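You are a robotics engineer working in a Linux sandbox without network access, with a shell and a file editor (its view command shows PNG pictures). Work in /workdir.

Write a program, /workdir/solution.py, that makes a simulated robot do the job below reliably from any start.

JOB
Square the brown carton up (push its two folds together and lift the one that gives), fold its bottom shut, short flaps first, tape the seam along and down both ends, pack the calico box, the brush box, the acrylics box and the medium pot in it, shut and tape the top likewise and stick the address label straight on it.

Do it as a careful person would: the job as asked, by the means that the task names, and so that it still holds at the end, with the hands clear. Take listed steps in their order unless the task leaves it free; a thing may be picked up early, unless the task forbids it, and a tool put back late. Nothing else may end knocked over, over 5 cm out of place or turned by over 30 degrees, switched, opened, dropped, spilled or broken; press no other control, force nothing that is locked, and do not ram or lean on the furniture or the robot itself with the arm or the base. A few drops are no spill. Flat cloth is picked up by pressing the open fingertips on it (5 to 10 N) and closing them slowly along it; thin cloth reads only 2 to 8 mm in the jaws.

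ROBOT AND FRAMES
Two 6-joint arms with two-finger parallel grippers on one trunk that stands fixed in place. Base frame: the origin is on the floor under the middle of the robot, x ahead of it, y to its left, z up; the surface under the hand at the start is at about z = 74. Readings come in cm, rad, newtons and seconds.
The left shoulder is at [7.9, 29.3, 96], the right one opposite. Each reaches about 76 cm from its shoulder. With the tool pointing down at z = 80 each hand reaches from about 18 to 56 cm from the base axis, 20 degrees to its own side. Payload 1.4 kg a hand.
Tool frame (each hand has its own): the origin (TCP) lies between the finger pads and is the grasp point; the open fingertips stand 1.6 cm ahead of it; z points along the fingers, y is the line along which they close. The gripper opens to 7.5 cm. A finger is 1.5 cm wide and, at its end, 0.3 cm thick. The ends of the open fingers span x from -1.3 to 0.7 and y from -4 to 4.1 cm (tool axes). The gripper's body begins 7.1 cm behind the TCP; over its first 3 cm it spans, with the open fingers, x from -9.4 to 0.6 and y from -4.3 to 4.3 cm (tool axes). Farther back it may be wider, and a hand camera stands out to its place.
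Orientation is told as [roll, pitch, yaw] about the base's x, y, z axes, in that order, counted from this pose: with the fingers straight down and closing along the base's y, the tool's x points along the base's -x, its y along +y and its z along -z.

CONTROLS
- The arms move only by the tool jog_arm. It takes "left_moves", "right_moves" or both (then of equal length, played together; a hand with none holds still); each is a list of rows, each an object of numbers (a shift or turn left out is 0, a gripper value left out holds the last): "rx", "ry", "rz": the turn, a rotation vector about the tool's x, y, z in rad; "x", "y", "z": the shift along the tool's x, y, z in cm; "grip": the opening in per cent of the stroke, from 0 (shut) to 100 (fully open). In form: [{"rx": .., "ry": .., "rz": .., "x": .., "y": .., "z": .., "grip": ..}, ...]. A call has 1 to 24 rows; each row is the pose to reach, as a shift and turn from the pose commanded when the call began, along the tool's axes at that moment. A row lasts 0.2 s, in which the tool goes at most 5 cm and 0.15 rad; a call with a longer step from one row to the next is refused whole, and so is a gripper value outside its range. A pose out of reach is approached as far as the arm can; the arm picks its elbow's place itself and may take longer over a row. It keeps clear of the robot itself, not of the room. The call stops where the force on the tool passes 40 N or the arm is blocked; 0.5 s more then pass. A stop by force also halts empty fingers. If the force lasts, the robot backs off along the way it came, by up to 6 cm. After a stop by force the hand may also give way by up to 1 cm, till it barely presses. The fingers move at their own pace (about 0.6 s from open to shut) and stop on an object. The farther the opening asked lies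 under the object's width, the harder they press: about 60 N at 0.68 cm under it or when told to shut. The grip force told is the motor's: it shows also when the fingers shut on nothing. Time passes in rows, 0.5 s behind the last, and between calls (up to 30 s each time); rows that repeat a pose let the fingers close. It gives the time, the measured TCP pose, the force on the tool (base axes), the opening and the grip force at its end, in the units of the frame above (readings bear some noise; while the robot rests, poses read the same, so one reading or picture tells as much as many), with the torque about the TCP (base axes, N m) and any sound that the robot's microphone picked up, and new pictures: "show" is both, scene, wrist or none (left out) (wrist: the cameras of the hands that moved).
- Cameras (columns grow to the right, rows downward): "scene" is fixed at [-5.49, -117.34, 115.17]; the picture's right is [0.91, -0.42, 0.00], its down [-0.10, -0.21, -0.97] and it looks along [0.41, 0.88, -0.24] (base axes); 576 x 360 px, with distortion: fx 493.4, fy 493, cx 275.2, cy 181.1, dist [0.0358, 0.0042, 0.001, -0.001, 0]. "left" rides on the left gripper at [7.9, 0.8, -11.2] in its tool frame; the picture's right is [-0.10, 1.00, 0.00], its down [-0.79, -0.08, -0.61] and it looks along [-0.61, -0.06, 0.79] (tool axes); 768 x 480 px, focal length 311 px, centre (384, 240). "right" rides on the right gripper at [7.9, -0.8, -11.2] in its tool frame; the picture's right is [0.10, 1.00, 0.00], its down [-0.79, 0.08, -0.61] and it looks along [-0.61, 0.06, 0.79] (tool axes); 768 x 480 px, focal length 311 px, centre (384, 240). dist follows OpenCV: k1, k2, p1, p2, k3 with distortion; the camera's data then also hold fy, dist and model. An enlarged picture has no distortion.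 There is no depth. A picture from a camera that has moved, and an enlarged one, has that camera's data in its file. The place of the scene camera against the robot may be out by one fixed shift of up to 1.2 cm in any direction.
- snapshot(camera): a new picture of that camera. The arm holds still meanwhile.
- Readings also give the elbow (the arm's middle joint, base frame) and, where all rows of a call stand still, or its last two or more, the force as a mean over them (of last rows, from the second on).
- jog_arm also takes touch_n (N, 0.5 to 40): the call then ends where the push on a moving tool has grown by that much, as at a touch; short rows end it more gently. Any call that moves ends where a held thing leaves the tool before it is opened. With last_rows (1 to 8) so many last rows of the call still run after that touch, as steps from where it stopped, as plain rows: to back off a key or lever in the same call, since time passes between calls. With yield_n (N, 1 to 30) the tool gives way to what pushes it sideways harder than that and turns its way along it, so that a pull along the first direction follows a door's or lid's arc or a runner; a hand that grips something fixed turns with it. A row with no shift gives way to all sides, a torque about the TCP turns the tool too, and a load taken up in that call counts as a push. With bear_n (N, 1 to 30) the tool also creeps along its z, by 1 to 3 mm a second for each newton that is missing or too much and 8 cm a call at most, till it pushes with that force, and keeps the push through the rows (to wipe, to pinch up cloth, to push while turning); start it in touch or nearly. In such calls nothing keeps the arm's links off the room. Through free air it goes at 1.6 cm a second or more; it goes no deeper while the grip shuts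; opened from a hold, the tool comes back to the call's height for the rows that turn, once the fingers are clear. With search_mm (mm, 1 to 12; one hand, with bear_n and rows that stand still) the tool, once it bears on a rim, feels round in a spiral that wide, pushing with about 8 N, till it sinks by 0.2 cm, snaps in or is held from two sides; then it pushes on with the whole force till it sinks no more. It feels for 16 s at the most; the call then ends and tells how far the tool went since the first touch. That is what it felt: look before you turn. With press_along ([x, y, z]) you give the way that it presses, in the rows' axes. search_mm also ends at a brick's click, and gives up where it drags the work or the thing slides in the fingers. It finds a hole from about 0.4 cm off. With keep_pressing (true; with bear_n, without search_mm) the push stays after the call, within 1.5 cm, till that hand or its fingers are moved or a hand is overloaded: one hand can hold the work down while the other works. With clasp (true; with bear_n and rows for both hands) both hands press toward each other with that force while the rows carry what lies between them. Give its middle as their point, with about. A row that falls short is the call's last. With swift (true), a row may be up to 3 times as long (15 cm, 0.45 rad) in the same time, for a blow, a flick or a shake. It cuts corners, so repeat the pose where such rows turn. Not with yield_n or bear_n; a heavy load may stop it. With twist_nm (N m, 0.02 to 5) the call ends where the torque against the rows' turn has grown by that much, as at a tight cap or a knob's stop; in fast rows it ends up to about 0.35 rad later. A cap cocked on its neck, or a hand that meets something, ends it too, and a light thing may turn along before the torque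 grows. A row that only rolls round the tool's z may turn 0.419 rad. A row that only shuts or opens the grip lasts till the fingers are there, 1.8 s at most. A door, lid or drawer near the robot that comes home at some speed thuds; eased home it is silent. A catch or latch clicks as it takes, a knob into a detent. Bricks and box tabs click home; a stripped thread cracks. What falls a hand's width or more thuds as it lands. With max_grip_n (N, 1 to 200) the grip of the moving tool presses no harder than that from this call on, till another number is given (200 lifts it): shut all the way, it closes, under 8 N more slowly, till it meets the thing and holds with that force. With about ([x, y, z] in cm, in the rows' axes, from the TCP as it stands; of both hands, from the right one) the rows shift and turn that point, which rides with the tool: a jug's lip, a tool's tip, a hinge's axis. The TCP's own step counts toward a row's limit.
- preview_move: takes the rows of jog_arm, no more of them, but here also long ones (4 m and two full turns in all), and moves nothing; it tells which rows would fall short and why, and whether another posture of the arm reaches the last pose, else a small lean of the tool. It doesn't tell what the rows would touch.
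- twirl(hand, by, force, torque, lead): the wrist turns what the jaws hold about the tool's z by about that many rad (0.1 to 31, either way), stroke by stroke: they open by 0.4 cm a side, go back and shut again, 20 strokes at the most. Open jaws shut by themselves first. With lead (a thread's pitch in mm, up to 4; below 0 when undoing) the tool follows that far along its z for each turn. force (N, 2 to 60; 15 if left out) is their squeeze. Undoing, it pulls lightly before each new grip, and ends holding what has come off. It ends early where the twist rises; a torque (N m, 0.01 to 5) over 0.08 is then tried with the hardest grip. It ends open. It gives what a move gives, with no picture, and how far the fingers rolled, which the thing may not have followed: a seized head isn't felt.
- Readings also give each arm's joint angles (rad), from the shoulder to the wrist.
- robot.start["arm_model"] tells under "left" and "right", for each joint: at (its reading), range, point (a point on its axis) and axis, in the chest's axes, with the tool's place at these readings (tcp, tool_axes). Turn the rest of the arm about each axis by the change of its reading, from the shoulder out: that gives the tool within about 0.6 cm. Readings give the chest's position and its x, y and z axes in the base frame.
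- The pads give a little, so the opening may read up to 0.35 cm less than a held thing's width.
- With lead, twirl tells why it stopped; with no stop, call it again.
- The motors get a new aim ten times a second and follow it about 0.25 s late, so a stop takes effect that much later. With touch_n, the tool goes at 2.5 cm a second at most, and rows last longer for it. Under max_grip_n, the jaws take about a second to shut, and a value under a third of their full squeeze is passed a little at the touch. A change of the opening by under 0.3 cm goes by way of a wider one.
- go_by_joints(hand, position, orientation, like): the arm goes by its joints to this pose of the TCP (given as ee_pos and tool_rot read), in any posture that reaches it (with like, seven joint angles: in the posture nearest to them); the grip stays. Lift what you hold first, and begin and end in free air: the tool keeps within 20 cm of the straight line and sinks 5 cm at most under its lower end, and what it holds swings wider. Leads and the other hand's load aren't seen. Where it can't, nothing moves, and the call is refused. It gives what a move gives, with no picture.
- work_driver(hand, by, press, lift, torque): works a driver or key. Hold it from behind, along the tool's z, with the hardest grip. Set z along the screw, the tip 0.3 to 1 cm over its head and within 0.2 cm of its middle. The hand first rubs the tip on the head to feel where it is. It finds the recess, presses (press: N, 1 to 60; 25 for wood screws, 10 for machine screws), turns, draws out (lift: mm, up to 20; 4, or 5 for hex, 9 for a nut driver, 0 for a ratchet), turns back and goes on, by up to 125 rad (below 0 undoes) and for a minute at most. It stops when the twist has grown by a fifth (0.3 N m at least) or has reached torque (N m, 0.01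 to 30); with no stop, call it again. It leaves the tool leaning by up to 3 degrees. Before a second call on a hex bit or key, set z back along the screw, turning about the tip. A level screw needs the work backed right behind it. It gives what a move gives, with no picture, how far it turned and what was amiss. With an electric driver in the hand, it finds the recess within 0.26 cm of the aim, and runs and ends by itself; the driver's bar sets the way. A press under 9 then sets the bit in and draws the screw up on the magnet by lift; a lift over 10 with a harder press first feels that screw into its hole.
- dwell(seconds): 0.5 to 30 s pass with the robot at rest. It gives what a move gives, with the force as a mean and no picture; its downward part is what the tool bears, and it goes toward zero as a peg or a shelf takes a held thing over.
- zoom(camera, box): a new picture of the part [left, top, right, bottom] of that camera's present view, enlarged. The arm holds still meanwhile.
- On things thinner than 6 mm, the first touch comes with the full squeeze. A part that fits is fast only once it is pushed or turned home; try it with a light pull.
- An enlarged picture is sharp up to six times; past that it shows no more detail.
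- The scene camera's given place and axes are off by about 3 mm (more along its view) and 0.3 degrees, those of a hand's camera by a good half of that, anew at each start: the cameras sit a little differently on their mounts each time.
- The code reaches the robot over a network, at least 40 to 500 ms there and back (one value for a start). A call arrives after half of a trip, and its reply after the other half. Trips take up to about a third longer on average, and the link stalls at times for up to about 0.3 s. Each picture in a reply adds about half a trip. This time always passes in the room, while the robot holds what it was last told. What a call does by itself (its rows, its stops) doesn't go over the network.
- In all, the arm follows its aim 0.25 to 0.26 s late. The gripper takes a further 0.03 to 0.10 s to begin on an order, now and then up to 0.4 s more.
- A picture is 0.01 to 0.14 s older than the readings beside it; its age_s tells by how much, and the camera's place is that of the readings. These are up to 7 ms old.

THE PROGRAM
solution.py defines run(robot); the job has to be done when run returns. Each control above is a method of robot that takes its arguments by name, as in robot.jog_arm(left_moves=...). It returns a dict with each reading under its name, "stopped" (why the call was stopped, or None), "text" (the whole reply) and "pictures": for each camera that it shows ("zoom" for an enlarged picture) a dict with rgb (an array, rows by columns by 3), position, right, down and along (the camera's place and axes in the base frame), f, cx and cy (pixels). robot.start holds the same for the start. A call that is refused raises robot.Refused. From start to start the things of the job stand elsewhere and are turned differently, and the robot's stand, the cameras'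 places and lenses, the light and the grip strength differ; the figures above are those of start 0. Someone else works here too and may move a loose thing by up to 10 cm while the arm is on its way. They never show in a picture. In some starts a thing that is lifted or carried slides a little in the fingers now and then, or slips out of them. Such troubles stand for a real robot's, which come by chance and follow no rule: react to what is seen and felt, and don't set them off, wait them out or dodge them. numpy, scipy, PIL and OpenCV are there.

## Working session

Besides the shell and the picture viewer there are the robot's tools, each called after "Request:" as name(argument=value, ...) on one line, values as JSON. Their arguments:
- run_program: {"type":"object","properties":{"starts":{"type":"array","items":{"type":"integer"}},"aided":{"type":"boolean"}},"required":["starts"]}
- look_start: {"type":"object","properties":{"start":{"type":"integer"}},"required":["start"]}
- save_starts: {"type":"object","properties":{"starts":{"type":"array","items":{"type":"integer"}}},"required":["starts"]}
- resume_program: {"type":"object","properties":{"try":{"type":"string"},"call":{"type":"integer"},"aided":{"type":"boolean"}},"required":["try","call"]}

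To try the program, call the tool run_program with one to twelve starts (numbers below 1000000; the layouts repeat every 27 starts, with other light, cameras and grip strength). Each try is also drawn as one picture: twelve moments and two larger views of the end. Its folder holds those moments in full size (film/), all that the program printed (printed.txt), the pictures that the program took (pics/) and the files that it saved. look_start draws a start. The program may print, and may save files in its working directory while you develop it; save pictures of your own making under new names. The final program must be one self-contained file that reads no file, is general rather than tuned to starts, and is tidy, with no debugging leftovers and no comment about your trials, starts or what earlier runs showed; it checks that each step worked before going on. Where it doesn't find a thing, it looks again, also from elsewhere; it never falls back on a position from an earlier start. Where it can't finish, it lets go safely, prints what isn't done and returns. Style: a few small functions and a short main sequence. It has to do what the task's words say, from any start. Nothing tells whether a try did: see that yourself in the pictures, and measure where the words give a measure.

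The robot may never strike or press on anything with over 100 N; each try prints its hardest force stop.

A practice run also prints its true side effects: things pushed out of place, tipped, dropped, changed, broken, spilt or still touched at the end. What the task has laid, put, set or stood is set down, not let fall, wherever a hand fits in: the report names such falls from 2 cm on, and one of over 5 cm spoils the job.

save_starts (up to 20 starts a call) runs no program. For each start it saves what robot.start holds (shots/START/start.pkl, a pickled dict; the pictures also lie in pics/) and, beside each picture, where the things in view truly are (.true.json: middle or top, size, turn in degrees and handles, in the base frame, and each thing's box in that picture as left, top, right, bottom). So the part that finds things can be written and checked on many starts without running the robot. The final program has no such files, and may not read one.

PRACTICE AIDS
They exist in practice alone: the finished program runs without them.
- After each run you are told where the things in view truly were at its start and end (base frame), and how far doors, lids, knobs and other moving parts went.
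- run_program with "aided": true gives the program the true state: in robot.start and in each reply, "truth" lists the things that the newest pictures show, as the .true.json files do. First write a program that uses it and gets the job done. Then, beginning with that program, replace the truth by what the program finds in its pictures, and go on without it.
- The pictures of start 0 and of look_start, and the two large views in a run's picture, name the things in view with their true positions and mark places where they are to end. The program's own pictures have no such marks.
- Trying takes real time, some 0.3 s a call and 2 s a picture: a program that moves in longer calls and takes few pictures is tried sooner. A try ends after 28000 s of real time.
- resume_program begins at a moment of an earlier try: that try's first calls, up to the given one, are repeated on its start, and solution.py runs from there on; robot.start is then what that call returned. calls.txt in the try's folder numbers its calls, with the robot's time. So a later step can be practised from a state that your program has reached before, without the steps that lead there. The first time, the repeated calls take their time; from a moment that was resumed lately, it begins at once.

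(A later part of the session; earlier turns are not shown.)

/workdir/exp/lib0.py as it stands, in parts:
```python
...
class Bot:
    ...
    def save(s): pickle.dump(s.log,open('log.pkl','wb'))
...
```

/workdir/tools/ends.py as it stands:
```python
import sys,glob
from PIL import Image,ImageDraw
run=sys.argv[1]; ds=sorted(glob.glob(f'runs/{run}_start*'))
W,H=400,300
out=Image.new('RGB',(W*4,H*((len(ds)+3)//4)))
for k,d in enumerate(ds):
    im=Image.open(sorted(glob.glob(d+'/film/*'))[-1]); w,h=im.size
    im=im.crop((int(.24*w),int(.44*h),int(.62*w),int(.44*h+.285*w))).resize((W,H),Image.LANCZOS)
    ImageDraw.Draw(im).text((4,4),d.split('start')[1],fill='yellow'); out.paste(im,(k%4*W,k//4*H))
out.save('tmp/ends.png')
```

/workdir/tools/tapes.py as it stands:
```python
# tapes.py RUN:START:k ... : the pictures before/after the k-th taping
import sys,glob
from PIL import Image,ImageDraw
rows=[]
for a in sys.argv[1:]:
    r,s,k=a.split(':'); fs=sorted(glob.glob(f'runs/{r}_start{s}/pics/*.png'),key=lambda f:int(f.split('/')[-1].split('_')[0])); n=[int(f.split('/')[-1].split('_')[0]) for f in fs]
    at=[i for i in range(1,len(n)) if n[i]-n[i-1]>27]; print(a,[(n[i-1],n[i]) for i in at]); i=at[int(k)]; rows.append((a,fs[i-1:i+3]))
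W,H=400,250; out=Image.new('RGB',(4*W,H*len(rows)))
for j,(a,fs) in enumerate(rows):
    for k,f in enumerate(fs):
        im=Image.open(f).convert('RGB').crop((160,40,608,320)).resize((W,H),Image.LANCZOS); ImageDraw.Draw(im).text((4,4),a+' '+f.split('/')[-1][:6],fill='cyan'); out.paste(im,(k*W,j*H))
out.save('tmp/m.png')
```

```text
start 267: the program ran to its end; ended at 1670 s after 658 calls; force stops 0; side effects: none; picture: runs/132_start267/film.png
truly, at the start (base frame, cm): brown carton middle [53.8, -16.2, 74.2], turned -85.0 degrees; calico box middle [40.3, -0.6, 75.8], turned 12.0 degrees; brown carton inside top [49.6, -16.6, 81.8], turned -85.0 degrees; brush box middle [39.9, 4.5, 75.0], turned 8.0 degrees; acrylics box middle [43.7, 22.1, 75.7], turned 93.0 degrees; medium pot middle [28.4, 12.0, 75.9], turned -133.0 degrees; address label middle [54.6, 11.4, 81.5], turned -97.0 degrees; used flat brush middle [21.6, 50.6, 84.6], turned -45.0 degrees; used round brush middle [20.6, 50.2, 84.1], turned -45.0 degrees; used filbert brush middle [21.7, 51.8, 83.6], turned -45.0 degrees; brown brush pot middle [19.8, 52.3, 80.2], turned -45.0 degrees; brown carton left bottom flap middle [45.3, -13.4, 74.8], turned to 0.0 degrees (shut 90.0, open 0.0); brown carton front bottom flap middle [45.2, -16.9, 74.2], turned to 0.0 degrees (shut 90.0, open 0.0); brown carton back bottom flap middle [46.4, -31.8, 75.1], turned to 0.0 degrees (shut 90.0, open 0.0); brown carton left wall middle [53.5, -12.7, 74.8], turned to 2.0 degrees (shut 90.0, open 0.0); brown carton right bottom flap middle [47.1, -35.3, 74.4], turned to -0.0 degrees (shut 90.0, open 0.0)
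truly, at the end (base frame, cm): brown carton middle [38.9, -19.5, 86.4], turned -40.0 degrees; calico box middle [28.7, 18.9, 75.8], turned -4.0 degrees; brown carton inside top [43.8, -13.6, 90.6], turned -40.0 degrees; brush box middle [39.9, 4.5, 75.0], turned 8.0 degrees; acrylics box middle [43.7, 22.1, 75.7], turned 93.0 degrees; medium pot middle [28.4, 12.0, 75.9], turned -133.0 degrees; address label middle [54.6, 11.4, 81.5], turned -97.0 degrees; brown carton front bottom flap middle [40.0, -18.1, 94.6], turned to 28.6 degrees (shut 90.0, open 0.0); used round brush middle [20.6, 50.2, 84.1], turned -45.0 degrees; used flat brush middle [21.6, 50.6, 84.6], turned -45.0 degrees; brown carton right bottom flap middle [49.6, -18.5, 91.0], turned to 88.0 degrees (shut 90.0, open 0.0); brown carton left bottom flap middle [38.3, -9.0, 91.1], turned to 86.2 degrees (shut 90.0, open 0.0); brown carton front top flap middle [38.9, -19.4, 77.8], turned to 1.5 degrees (shut 90.0, open 0.0); brown carton right wall middle [52.5, -21.0, 86.4], turned to 88.8 degrees (shut 90.0, open 0.0); brown carton back bottom flap middle [47.1, -10.3, 93.6], turned to 51.9 degrees (shut 90.0, open 0.0); brown carton left wall middle [35.4, -6.5, 86.4], turned to 88.8 degrees (shut 90.0, open 0.0)
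truly, parts that move: brown carton left bottom flap turns from 90 (shut) to 0 (open) degrees: 0 at the start, 0 to 98.4 on the way, 86.2 at the end; brown carton front bottom flap turns from 90 (shut) to 0 (open) degrees: 0 at the start, -6.6 to 77 on the way, 28.6 at the end; brown carton back bottom flap turns from 90 (shut) to 0 (open) degrees: 0 at the start, -8.9 to 90.3 on the way, 51.9 at the end; brown carton left wall turns from 90 (shut) to 0 (open) degrees: 2 at the start, 2 to 135 on the way, 88.8 at the end; brown carton right bottom flap turns from 90 (shut) to 0 (open) degrees: -0 at the start, -0 to 127.8 on the way, 88 at the end; brown carton left top flap turns from 90 (shut) to 0 (open) degrees: 0 at the start, 0 to 0 on the way, 0 at the end; brown carton back wall turns from 90 (shut) to 0 (open) degrees: 178 at the start, 45 to 178 on the way, 91.2 at the end; brown carton front top flap turns from 90 (shut) to 0 (open) degrees: 0 at the start, -3.6 to 7.8 on the way, 1.5 at the end
Mishap: the tape gun is not in the fingers.
Mishap: a short flap does not fold.
Mishap: the flaps are not held shut.
Mishap: the flaps are not held shut.
Mishap: the tape does not cover the seam and both ends.
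Mishap: the tape does not cover the seam and both ends.
Mishap: the tape does not cover the seam and both ends.
Mishap: the tape gun is not in the fingers.
Mishap: the tape gun is no longer where it was.
Not done: fold and tape its bottom, turn it over, pack the goods, fold and tape its top, stick the label on.

start 268: the program ran to its end; ended at 2061 s after 733 calls; force stops 0; side effects: none; picture: runs/132_start268/film.png
truly, at the start (base frame, cm): brown carton middle [48.7, -12.6, 74.2], turned -87.0 degrees; calico box middle [36.6, 0.4, 75.8], turned 16.0 degrees; brown carton inside top [44.5, -12.9, 81.8], turned -87.0 degrees; brush box middle [36.8, 6.3, 75.0], turned 11.0 degrees; acrylics box middle [27.6, 18.4, 75.7], turned -111.0 degrees; medium pot middle [46.3, 25.9, 75.9], turned 19.0 degrees; address label middle [53.1, 14.6, 81.5], turned -98.0 degrees; used flat brush middle [18.0, 54.1, 84.6], turned -45.0 degrees; used round brush middle [17.0, 53.8, 84.1], turned -45.0 degrees; used filbert brush middle [18.1, 55.3, 83.6], turned -45.0 degrees; brown carton left bottom flap middle [40.2, -9.6, 74.8], turned to 0.0 degrees (shut 90.0, open 0.0); brown carton front bottom flap middle [40.1, -13.1, 74.2], turned to 0.0 degrees (shut 90.0, open 0.0); brown brush pot middle [16.2, 55.9, 80.2], turned -45.0 degrees; brown carton left wall middle [48.5, -9.1, 74.8], turned to 2.0 degrees (shut 90.0, open 0.0); brown carton back bottom flap middle [40.9, -28.1, 75.1], turned to 0.0 degrees (shut 90.0, open 0.0); brown carton right bottom flap middle [41.5, -31.6, 74.4], turned to -0.0 degrees (shut 90.0, open 0.0)
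truly, at the end (base frame, cm): brown carton middle [51.3, -10.9, 79.0], turned -39.0 degrees; calico box middle [44.3, -20.5, 76.7], turned -39.0 degrees; brush box middle [43.4, -21.1, 79.7], turned -38.0 degrees; address label middle [53.1, 14.6, 81.5], turned -98.0 degrees; brown carton back top flap middle [43.5, -20.5, 86.2], turned to 52.0 degrees (shut 90.0, open 0.0); used round brush middle [17.0, 53.8, 84.1], turned -45.0 degrees; used flat brush middle [18.0, 54.1, 84.6], turned -45.0 degrees; used filbert brush middle [18.1, 55.3, 83.6], turned -45.0 degrees; brown carton back wall middle [41.6, -22.9, 79.0], turned to 89.9 degrees (shut 90.0, open 0.0); brown brush pot middle [16.2, 55.9, 80.2], turned -45.0 degrees; brown carton left top flap middle [40.7, -12.3, 83.6], turned to 87.3 degrees (shut 90.0, open 0.0); brown carton right top flap middle [52.2, -21.5, 83.6], turned to 87.3 degrees (shut 90.0, open 0.0); brown carton front top flap middle [49.4, -13.3, 86.1], turned to 52.1 degrees (shut 90.0, open 0.0); brown carton back bottom flap middle [44.0, -19.9, 74.2], turned to 90.0 degrees (shut 90.0, open 0.0); brown carton left wall middle [37.7, -9.9, 79.0], turned to 90.1 degrees (shut 90.0, open 0.0); brown carton right wall middle [55.1, -23.9, 79.0], turned to 90.1 degrees (shut 90.0, open 0.0)
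truly, parts that move: brown carton left bottom flap turns from 90 (shut) to 0 (open) degrees: 0 at the start, 0 to 109.9 on the way, 89.7 at the end; brown carton front bottom flap turns from 90 (shut) to 0 (open) degrees: 0 at the start, 0 to 90.3 on the way, 90 at the end; brown carton left wall turns from 90 (shut) to 0 (open) degrees: 2 at the start, 2 to 135 on the way, 90.1 at the end; brown carton back bottom flap turns from 90 (shut) to 0 (open) degrees: 0 at the start, 0 to 90.3 on the way, 90 at the end; brown carton right bottom flap turns from 90 (shut) to 0 (open) degrees: -0 at the start, -0 to 119.1 on the way, 89.7 at the end; brown carton back wall turns from 90 (shut) to 0 (open) degrees: 178 at the start, 45 to 178 on the way, 89.9 at the end; brown carton left top flap turns from 90 (shut) to 0 (open) degrees: 0 at the start, 0 to 105.9 on the way, 87.3 at the end; brown carton front top flap turns from 90 (shut) to 0 (open) degrees: 0 at the start, -3 to 90.3 on the way, 52.1 at the end
Mishap: the tape gun is not in the fingers.
Mishap: the flaps are not held shut.
Mishap: the flaps are not held shut.
Mishap: the tape does not cover the seam and both ends.
Mishap: the flaps are not held shut.
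Mishap: the flaps are not held shut.
Mishap: the flaps are not held shut.
Mishap: the flaps are not held shut.
Not done: fold and tape its top, stick the label on.

start 269: the program ran to its end; ended at 1370 s after 550 calls; force stops 0; side effects: none; picture: runs/132_start269/film.png
truly, at the start (base frame, cm): brown carton middle [48.0, -17.3, 74.2], turned -54.0 degrees; calico box middle [38.7, -0.8, 75.8], turned 17.0 degrees; brown carton inside top [44.6, -19.8, 81.8], turned -54.0 degrees; brush box middle [38.7, 5.1, 75.0], turned 21.0 degrees; acrylics box middle [33.1, 14.8, 75.7], turned -136.0 degrees; medium pot middle [46.2, 24.3, 75.9], turned 169.0 degrees; address label middle [55.4, 9.8, 81.5], turned -59.0 degrees; used flat brush middle [21.6, 50.6, 84.6], turned -45.0 degrees; used round brush middle [20.6, 50.2, 84.1], turned -45.0 degrees; used filbert brush middle [21.7, 51.8, 83.6], turned -45.0 degrees; brown brush pot middle [19.8, 52.3, 80.2], turned -45.0 degrees; brown carton left bottom flap middle [39.2, -19.3, 74.8], turned to 0.0 degrees (shut 90.0, open 0.0); brown carton front bottom flap middle [41.0, -22.4, 74.2], turned to 0.0 degrees (shut 90.0, open 0.0); brown carton left wall middle [45.9, -14.5, 74.8], turned to 2.0 degrees (shut 90.0, open 0.0); brown carton left top flap middle [52.6, -9.7, 74.8], turned to 0.0 degrees (shut 90.0, open 0.0); brown carton back bottom flap middle [49.7, -34.5, 75.1], turned to 0.0 degrees (shut 90.0, open 0.0)
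truly, at the end (base frame, cm): brown carton middle [52.8, -11.4, 79.0], turned -41.0 degrees; address label middle [49.0, -12.6, 84.0], turned -130.0 degrees; used round brush middle [20.6, 50.2, 84.1], turned -45.0 degrees; used flat brush middle [21.6, 50.6, 84.6], turned -45.0 degrees; brown brush pot middle [19.8, 52.3, 80.2], turned -45.0 degrees; brown carton back top flap middle [45.2, -20.2, 83.8], turned to 89.9 degrees (shut 90.0, open 0.0); brown carton back wall middle [42.7, -23.1, 79.0], turned to 89.8 degrees (shut 90.0, open 0.0); brown carton left top flap middle [42.1, -12.5, 83.4], turned to 89.9 degrees (shut 90.0, open 0.0); brown carton right top flap middle [53.3, -22.0, 83.4], turned to 89.9 degrees (shut 90.0, open 0.0); brown carton front top flap middle [50.3, -14.3, 83.8], turned to 90.2 degrees (shut 90.0, open 0.0); brown carton back bottom flap middle [45.2, -20.2, 74.2], turned to 90.0 degrees (shut 90.0, open 0.0); brown carton left wall middle [39.2, -10.0, 79.0], turned to 90.2 degrees (shut 90.0, open 0.0); brown carton right wall middle [56.2, -24.5, 79.0], turned to 90.2 degrees (shut 90.0, open 0.0)
truly, parts that move: brown carton left bottom flap turns from 90 (shut) to 0 (open) degrees: 0 at the start, 0 to 113.6 on the way, 89.7 at the end; brown carton front bottom flap turns from 90 (shut) to 0 (open) degrees: 0 at the start, 0 to 90.3 on the way, 90 at the end; brown carton left wall turns from 90 (shut) to 0 (open) degrees: 2 at the start, 2 to 135 on the way, 90.2 at the end; brown carton left top flap turns from 90 (shut) to 0 (open) degrees: 0 at the start, -0.6 to 110.8 on the way, 89.9 at the end; brown carton back bottom flap turns from 90 (shut) to 0 (open) degrees: 0 at the start, -1.2 to 90.1 on the way, 90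 at the end; brown carton front top flap turns from 90 (shut) to 0 (open) degrees: 0 at the start, -1.6 to 90.2 on the way, 90.2 at the end; brown carton back wall turns from 90 (shut) to 0 (open) degrees: 178 at the start, 45 to 178 on the way, 89.8 at the end; brown carton back top flap turns from 90 (shut) to 0 (open) degrees: 0 at the start, -2.3 to 90.3 on the way, 89.9 at the end
The carton is packed, taped and labelled.

start 270: the program ran to its end; ended at 1248 s after 531 calls; force stops 0; side effects: none; picture: runs/132_start270/film.png
truly, at the start (base frame, cm): brown carton middle [52.0, -15.9, 74.2], turned -97.0 degrees; calico box middle [40.8, 2.0, 75.8], turned 14.0 degrees; brown carton inside top [47.8, -15.3, 81.8], turned -97.0 degrees; brush box middle [42.7, 11.3, 75.0], turned 22.0 degrees; acrylics box middle [30.5, 20.4, 75.7], turned 176.0 degrees; medium pot middle [58.1, 25.1, 75.9], turned -75.0 degrees; address label middle [61.5, 11.3, 81.5], turned -99.0 degrees; brown carton left bottom flap middle [44.3, -11.3, 74.8], turned to 0.0 degrees (shut 90.0, open 0.0); brown carton front bottom flap middle [43.4, -14.8, 74.2], turned to 0.0 degrees (shut 90.0, open 0.0); brown carton back bottom flap middle [41.5, -29.6, 75.1], turned to 0.0 degrees (shut 90.0, open 0.0); brown carton left wall middle [52.5, -12.4, 74.8], turned to 2.0 degrees (shut 90.0, open 0.0); brown carton right bottom flap middle [41.5, -33.2, 74.4], turned to -0.0 degrees (shut 90.0, open 0.0); label feeder middle [65.3, 10.6, 77.7], turned -99.0 degrees; brown carton back wall middle [50.1, -30.7, 75.1], turned to 178.0 degrees (shut 90.0, open 0.0); brown carton right wall middle [49.7, -34.2, 74.4], turned to 2.0 degrees (shut 90.0,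 open 0.0); brown carton left top flap middle [60.6, -13.4, 74.8], turned to 0.0 degrees (shut 90.0, open 0.0)
truly, at the end (base frame, cm): brown carton middle [52.4, -10.9, 79.0], turned -43.0 degrees; address label middle [49.3, -12.2, 84.0], turned -133.0 degrees; used round brush middle [24.1, 53.8, 84.1], turned -45.0 degrees; used flat brush middle [25.1, 54.1, 84.6], turned -45.0 degrees; brown carton back top flap middle [44.5, -19.3, 83.8], turned to 89.9 degrees (shut 90.0, open 0.0); brown brush pot middle [23.3, 55.9, 80.2], turned -45.0 degrees; brown carton back wall middle [41.9, -22.1, 79.0], turned to 90.3 degrees (shut 90.0, open 0.0); brown carton right top flap middle [52.5, -21.6, 83.4], turned to 90.0 degrees (shut 90.0, open 0.0); brown carton left top flap middle [41.8, -11.4, 83.4], turned to 90.0 degrees (shut 90.0, open 0.0); brown carton front top flap middle [49.8, -13.7, 83.8], turned to 90.3 degrees (shut 90.0, open 0.0); brown carton back bottom flap middle [44.5, -19.3, 74.2], turned to 90.0 degrees (shut 90.0, open 0.0); brown carton right wall middle [55.3, -24.2, 79.0], turned to 89.7 degrees (shut 90.0, open 0.0); brown carton left wall middle [39.0, -8.8, 79.0], turned to 89.7 degrees (shut 90.0, open 0.0)
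truly, parts that move: brown carton left bottom flap turns from 90 (shut) to 0 (open) degrees: 0 at the start, 0 to 113.4 on the way, 89.7 at the end; brown carton front bottom flap turns from 90 (shut) to 0 (open) degrees: 0 at the start, 0 to 90.3 on the way, 90 at the end; brown carton back bottom flap turns from 90 (shut) to 0 (open) degrees: 0 at the start, 0 to 90.3 on the way, 90 at the end; brown carton left wall turns from 90 (shut) to 0 (open) degrees: 2 at the start, 2 to 135 on the way, 89.7 at the end; brown carton right bottom flap turns from 90 (shut) to 0 (open) degrees: -0 at the start, -0 to 117.7 on the way, 89.7 at the end; brown carton back wall turns from 90 (shut) to 0 (open) degrees: 178 at the start, 45 to 178 on the way, 90.3 at the end; brown carton right wall turns from 90 (shut) to 0 (open) degrees: 2 at the start, 2 to 135 on the way, 89.7 at the end; brown carton left top flap turns from 90 (shut) to 0 (open) degrees: 0 at the start, 0 to 110.3 on the way, 90 at the end
Mishap: the right flap does not stay over the short ones.
The carton is packed, taped and labelled.

start 271: the program ran to its end; ended at 2585 s after 976 calls; force stops 0; side effects: none; picture: runs/132_start271/film.png
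truly, at the start (base frame, cm): brown carton middle [52.3, -15.9, 74.2], turned -78.0 degrees; calico box middle [35.0, -1.7, 75.8], turned 29.0 degrees; brown carton inside top [48.1, -16.8, 81.8], turned -78.0 degrees; brush box middle [35.4, 5.4, 75.0], turned 13.0 degrees; acrylics box middle [26.8, 19.9, 75.7], turned -138.0 degrees; medium pot middle [38.7, 26.0, 75.9], turned -125.0 degrees; address label middle [45.8, 15.9, 81.5], turned -57.0 degrees; brown carton left bottom flap middle [43.5, -14.2, 74.8], turned to 0.0 degrees (shut 90.0, open 0.0); brown carton front bottom flap middle [43.8, -17.7, 74.2], turned to 0.0 degrees (shut 90.0, open 0.0); brown carton left wall middle [51.5, -12.5, 74.8], turned to 2.0 degrees (shut 90.0, open 0.0); brown carton back bottom flap middle [47.0, -32.4, 75.1], turned to 0.0 degrees (shut 90.0, open 0.0); label feeder middle [49.0, 17.9, 77.7], turned -57.0 degrees; brown carton right bottom flap middle [48.1, -35.7, 74.4], turned to -0.0 degrees (shut 90.0, open 0.0); brown carton back wall middle [55.4, -30.6, 75.1], turned to 178.0 degrees (shut 90.0, open 0.0); brown carton left top flap middle [59.6, -10.8, 74.8], turned to 0.0 degrees (shut 90.0, open 0.0); brown carton front top flap middle [60.7, -14.1, 74.2], turned to 0.0 degrees (shut 90.0, open 0.0)
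truly, at the end (base frame, cm): brown carton middle [52.7, -10.7, 79.0], turned -42.0 degrees; address label middle [49.1, -12.7, 84.0], turned -132.0 degrees; brown carton back top flap middle [45.0, -19.3, 83.8], turned to 89.8 degrees (shut 90.0, open 0.0); brown carton back wall middle [42.4, -22.1, 79.0], turned to 90.3 degrees (shut 90.0, open 0.0); brown carton left top flap middle [42.1, -11.4, 83.4], turned to 89.7 degrees (shut 90.0, open 0.0); brown carton right top flap middle [53.0, -21.3, 83.4], turned to 89.7 degrees (shut 90.0, open 0.0); brown carton front top flap middle [50.2, -13.5, 83.8], turned to 89.9 degrees (shut 90.0, open 0.0); brown carton left wall middle [39.3, -8.9, 79.0], turned to 89.7 degrees (shut 90.0, open 0.0); label feeder middle [49.0, 17.9, 77.7], turned -57.0 degrees; brown carton right wall middle [55.9, -23.9, 79.0], turned to 89.7 degrees (shut 90.0, open 0.0)
truly, parts that move: brown carton left bottom flap turns from 90 (shut) to 0 (open) degrees: 0 at the start, 0 to 111.9 on the way, 89.7 at the end; brown carton front bottom flap turns from 90 (shut) to 0 (open) degrees: 0 at the start, 0 to 90.3 on the way, 90 at the end; brown carton left wall turns from 90 (shut) to 0 (open) degrees: 2 at the start, 2 to 135 on the way, 89.7 at the end; brown carton back bottom flap turns from 90 (shut) to 0 (open) degrees: 0 at the start, 0 to 90.3 on the way, 90 at the end; brown carton right bottom flap turns from 90 (shut) to 0 (open) degrees: -0 at the start, -0 to 120.5 on the way, 89.7 at the end; brown carton back wall turns from 90 (shut) to 0 (open) degrees: 178 at the start, 45 to 178 on the way, 90.3 at the end; brown carton left top flap turns from 90 (shut) to 0 (open) degrees: 0 at the start, -1.2 to 104.8 on the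 way, 89.7 at the end; brown carton front top flap turns from 90 (shut) to 0 (open) degrees: 0 at the start, -1.1 to 90.3 on the way, 89.9 at the end
Mishap: the tape does not cover the seam and both ends.
Mishap: the acrylics box is not in the fingers.
Mishap: the tape does not cover the seam and both ends.
Mishap: the tape does not cover the seam and both ends.
Mishap: the tape does not cover the seam and both ends.
The carton is packed, taped and labelled.

start 272: the program ran to its end; ended at 3037 s after 1203 calls; force stops 0; side effects: none; picture: runs/132_start272/film.png
truly, at the start (base frame, cm): calico box middle [37.0, 10.6, 75.8], turned 12.0 degrees; brown carton inside top [42.8, -6.1, 81.8], turned -77.0 degrees; brush box middle [33.8, 16.9, 75.0], turned 14.0 degrees; acrylics box middle [24.0, 24.3, 75.7], turned -137.0 degrees; medium pot middle [39.2, 31.8, 75.9], turned 147.0 degrees; address label middle [48.4, 24.1, 81.5], turned -55.0 degrees; used round brush middle [17.0, 60.8, 84.1], turned -45.0 degrees; used flat brush middle [18.0, 61.2, 84.6], turned -45.0 degrees; used filbert brush middle [18.1, 62.4, 83.6], turned -45.0 degrees; brown brush pot middle [16.2, 62.9, 80.2], turned -45.0 degrees; brown carton left bottom flap middle [38.0, -3.6, 74.8], turned to 0.0 degrees (shut 90.0, open 0.0); brown carton front bottom flap middle [38.4, -7.1, 74.2], turned to 0.0 degrees (shut 90.0, open 0.0); brown carton left wall middle [46.1, -1.8, 74.8], turned to 2.0 degrees (shut 90.0, open 0.0); brown carton back bottom flap middle [41.8, -21.7, 75.1], turned to 0.0 degrees (shut 90.0, open 0.0); brown carton right bottom flap middle [42.9, -25.1, 74.4], turned to -0.0 degrees (shut 90.0, open 0.0); brown carton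 back wall middle [50.2, -19.8, 75.1], turned to 178.0 degrees (shut 90.0, open 0.0)
truly, at the end (base frame, cm): brown carton middle [52.4, -10.6, 79.0], turned -29.0 degrees; address label middle [48.7, -12.3, 84.0], turned -117.0 degrees; brown carton back top flap middle [46.8, -20.7, 83.8], turned to 89.7 degrees (shut 90.0, open 0.0); brown carton back wall middle [45.0, -24.1, 79.0], turned to 90.4 degrees (shut 90.0, open 0.0); used round brush middle [17.0, 60.8, 84.1], turned -45.0 degrees; used flat brush middle [18.0, 61.2, 84.6], turned -45.0 degrees; brown carton left top flap middle [42.3, -13.7, 83.4], turned to 89.7 degrees (shut 90.0, open 0.0); used filbert brush middle [18.1, 62.4, 83.6], turned -45.0 degrees; brown carton left wall middle [39.0, -11.9, 79.0], turned to 89.6 degrees (shut 90.0, open 0.0); brown carton right top flap middle [55.1, -21.0, 83.4], turned to 89.7 degrees (shut 90.0, open 0.0); brown carton front top flap middle [50.6, -14.0, 83.8], turned to 90.0 degrees (shut 90.0, open 0.0); brown carton back bottom flap middle [46.8, -20.7, 74.2], turned to 90.0 degrees (shut 90.0, open 0.0); brown brush pot middle [16.2, 62.9, 80.2], turned -45.0 degrees; label feeder middle [51.6, 26.2, 77.7], turned -55.0 degrees; red tape gun middle [57.2, -50.0, 76.9], turned 37.0 degrees; brown carton right wall middle [58.4, -22.9, 79.0], turned to 89.6 degrees (shut 90.0, open 0.0)
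truly, parts that move: brown carton left bottom flap turns from 90 (shut) to 0 (open) degrees: 0 at the start, 0 to 111 on the way, 89.7 at the end; brown carton front bottom flap turns from 90 (shut) to 0 (open) degrees: 0 at the start, -0.1 to 90.3 on the way, 90 at the end; brown carton left wall turns from 90 (shut) to 0 (open) degrees: 2 at the start, 2 to 135 on the way, 89.6 at the end; brown carton back bottom flap turns from 90 (shut) to 0 (open) degrees: 0 at the start, -1.3 to 90 on the way, 90 at the end; brown carton right bottom flap turns from 90 (shut) to 0 (open) degrees: -0 at the start, -0 to 111.6 on the way, 89.7 at the end; brown carton back wall turns from 90 (shut) to 0 (open) degrees: 178 at the start, 45 to 178 on the way, 90.4 at the end; brown carton right wall turns from 90 (shut) to 0 (open) degrees: 2 at the start, 2 to 135 on the way, 89.6 at the end; brown carton front top flap turns from 90 (shut) to 0 (open) degrees: 0 at the start, -0.8 to 90 on the way, 90 at the end
Mishap: the tape gun is not in the fingers.
Mishap: the tape does not cover the seam and both ends.
Mishap: the tape does not cover the seam and both ends.
Mishap: the tape gun is not in the fingers.
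Mishap: the tape gun slipped out of the fingers.
Mishap: the acrylics box is not in the fingers.
Mishap: the acrylics box is not in the fingers.
Mishap: the acrylics box is not in the fingers.
Mishap: the flaps are not held shut.
Mishap: the carton does not stand as it should.
Mishap: the long flap is not between the fingers.
Mishap: the carton does not stand as it should.
Mishap: the long flap is not between the fingers.
The carton is packed, taped and labelled.
```

```bash
cd /workdir && cmp solution.py bak/solution_132.py && echo same; timeout 20 python3 tools/ends.py 132; timeout 20 python3 tools/tapes.py 132:261:-1 132:263:-1 132:264:-1 132:266:-1 132:269:-1 132:270:-1 132:271:-1 132:272:-1 132:265:-1 132:265:2 132:267:-1 132:268:-1; python3 -c "
from PIL import Image
im=Image.open('tmp/m.png'); o=Image.new('RGB',(3200,1500)); o.paste(im.crop((0,0,1600,1500)),(0,0)); o.paste(im.crop((0,1500,1600,3000)),(1600,0)); o.resize((2000,938),Image.LANCZOS).save('tmp/ta.png')"; grep -n "^def bar_long_flaps" -A34 solution.py | cut -d- -f2-
```

```text
same
132:261:-1 [(182, 232), (537, 592)]
132:263:-1 [(234, 278), (539, 585)]
132:264:-1 [(248, 304), (627, 669), (716, 758), (804, 846), (933, 987)]
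132:266:-1 [(185, 222), (524, 573)]
132:269:-1 [(205, 245), (511, 554)]
132:270:-1 [(190, 235), (491, 537)]
132:271:-1 [(217, 271), (330, 381), (646, 674), (724, 777), (826, 894), (950, 994)]
132:272:-1 [(221, 263), (314, 356), (572, 619), (1197, 1239)]
132:265:-1 [(171, 212), (504, 551), (599, 630), (677, 720), (767, 811), (856, 898), (942, 983), (1027, 1068)]
132:265:2 [(171, 212), (504, 551), (599, 630), (677, 720), (767, 811), (856, 898), (942, 983), (1027, 1068)]
132:267:-1 [(314, 359), (425, 472), (520, 588)]
132:268:-1 [(196, 245), (602, 631)]
1648:def bar_long_flaps(bench):
    """Press the left long flap shut with the left fingers laid across both, and take the right hand off."""
    rig, K = bench.rig, bench.carton.mouth

    def bar(angle, press=0, above=0):
        bearing = np.interp(angle, [35, 80], [-50, -72])
        return K @ edge_at(on_flap(LEFT, angle, 7.5) + above * UP, bearing, 8, 2.4), -press * UP
    bench.visit(rig.left, bar(33, 0, 3)[0], 1)
    rig.move([bar(33, 0, 1), bar(45, 1)], speed=6, hold=0)
    if rig.right in rig.free_arms():
        press_right_flap(bench, 50)
    rig.move([bar(52, 4), bar(60, 5), bar(70, 5), bar(80, 8), bar(90, 8)], speed=6)
    rig.move(right=lift_off(rig.right, 4))
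    held_shut(bench, rig.left, 90)


def swivel_needed(bench, place):
    """By how much the tape gun has to be turned at a place for the right hand to reach its handle."""
    gun = bench.gun

    def cost(by):
        swept = [apply(on_table(*gun.swivelled(place, share * by)), gun.foot()) for share in np.linspace(0.3, 1, 8)]
        crowding = max(2 - bench.clearance(np.concatenate(swept), gun), 0)
        return abs(by) * (1 + crowding) + 0.7 * abs(wrap(place[2] + by - gun.READY[2]))
    for by in sorted(range(-208, 209, 8), key=cost):
        holds = bench.holds(gun, on_table(*gun.swivelled(place, by)), [bench.rig.right], gun.styles())
        if any(awkwardness < 7 for awkwardness, *_ in holds):
            return by + 15 * np.sign(by)
    return 180


def reaching(arm, point, dip, side=-1):
    """The fingertips on a point, leaning outward, with the camera on one side."""
    outward = heading(point - arm.base)
    return arm.within_reach(hand_at(point, toward(outward, dip), toward(outward - 90 * side, 0)), 0.3)
```

View /workdir/tmp/ends.png

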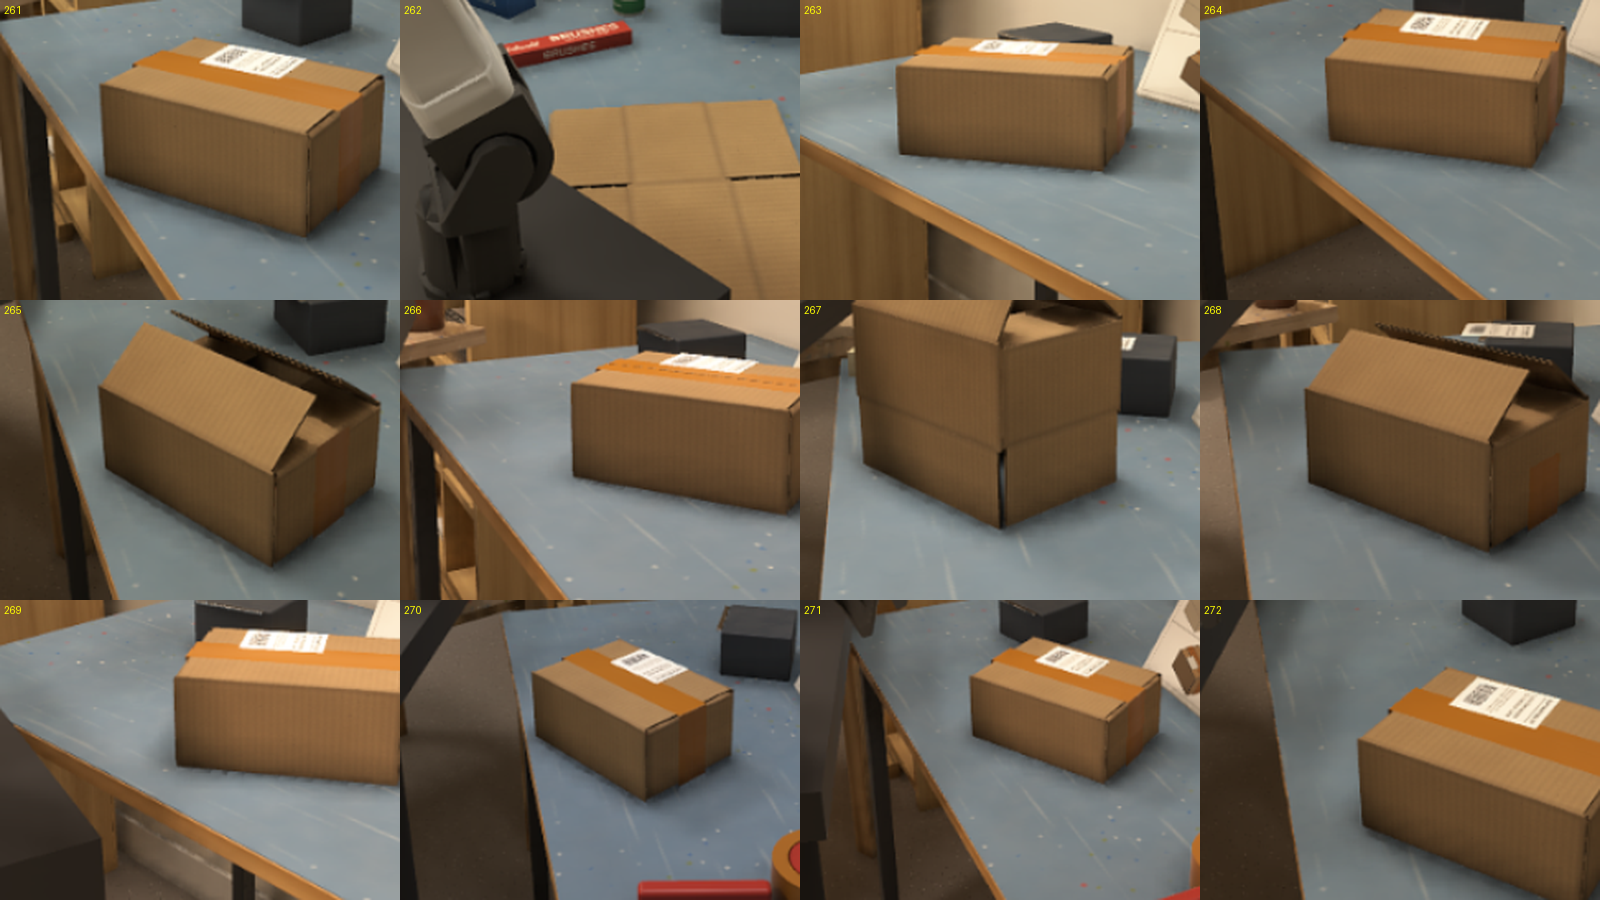

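View /workdir/tmp/ta.png

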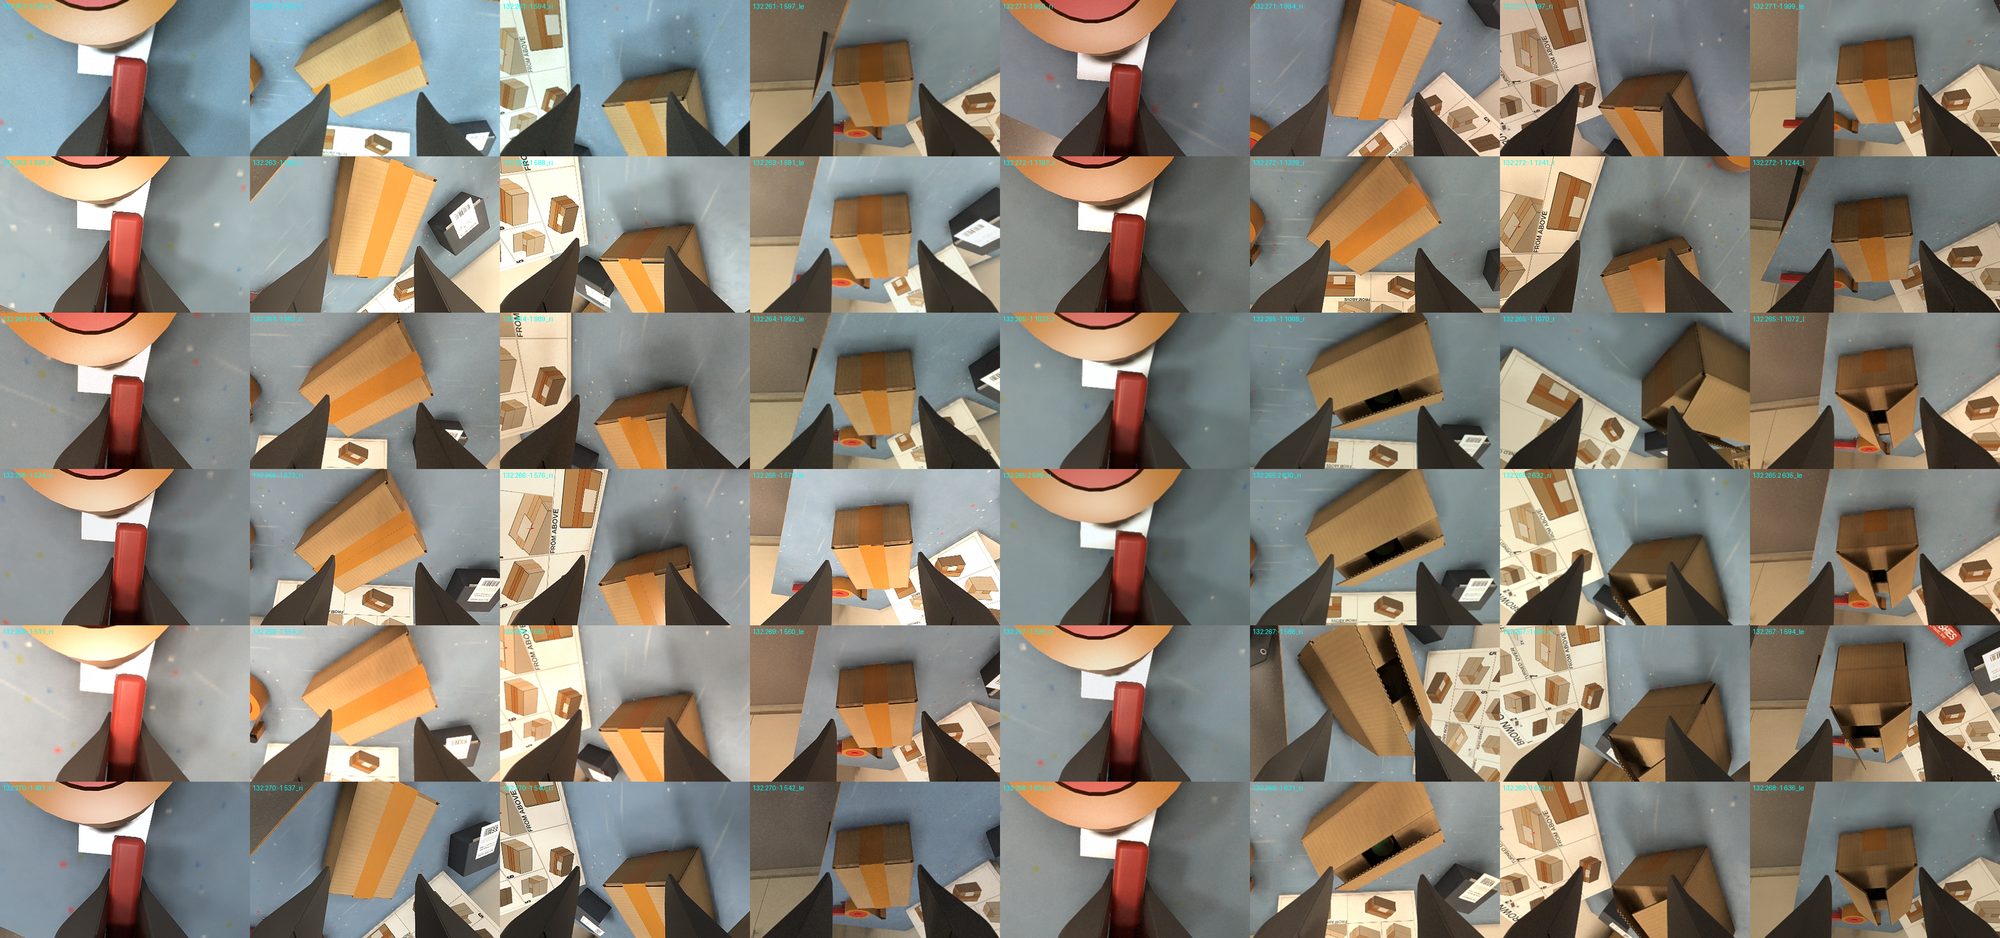

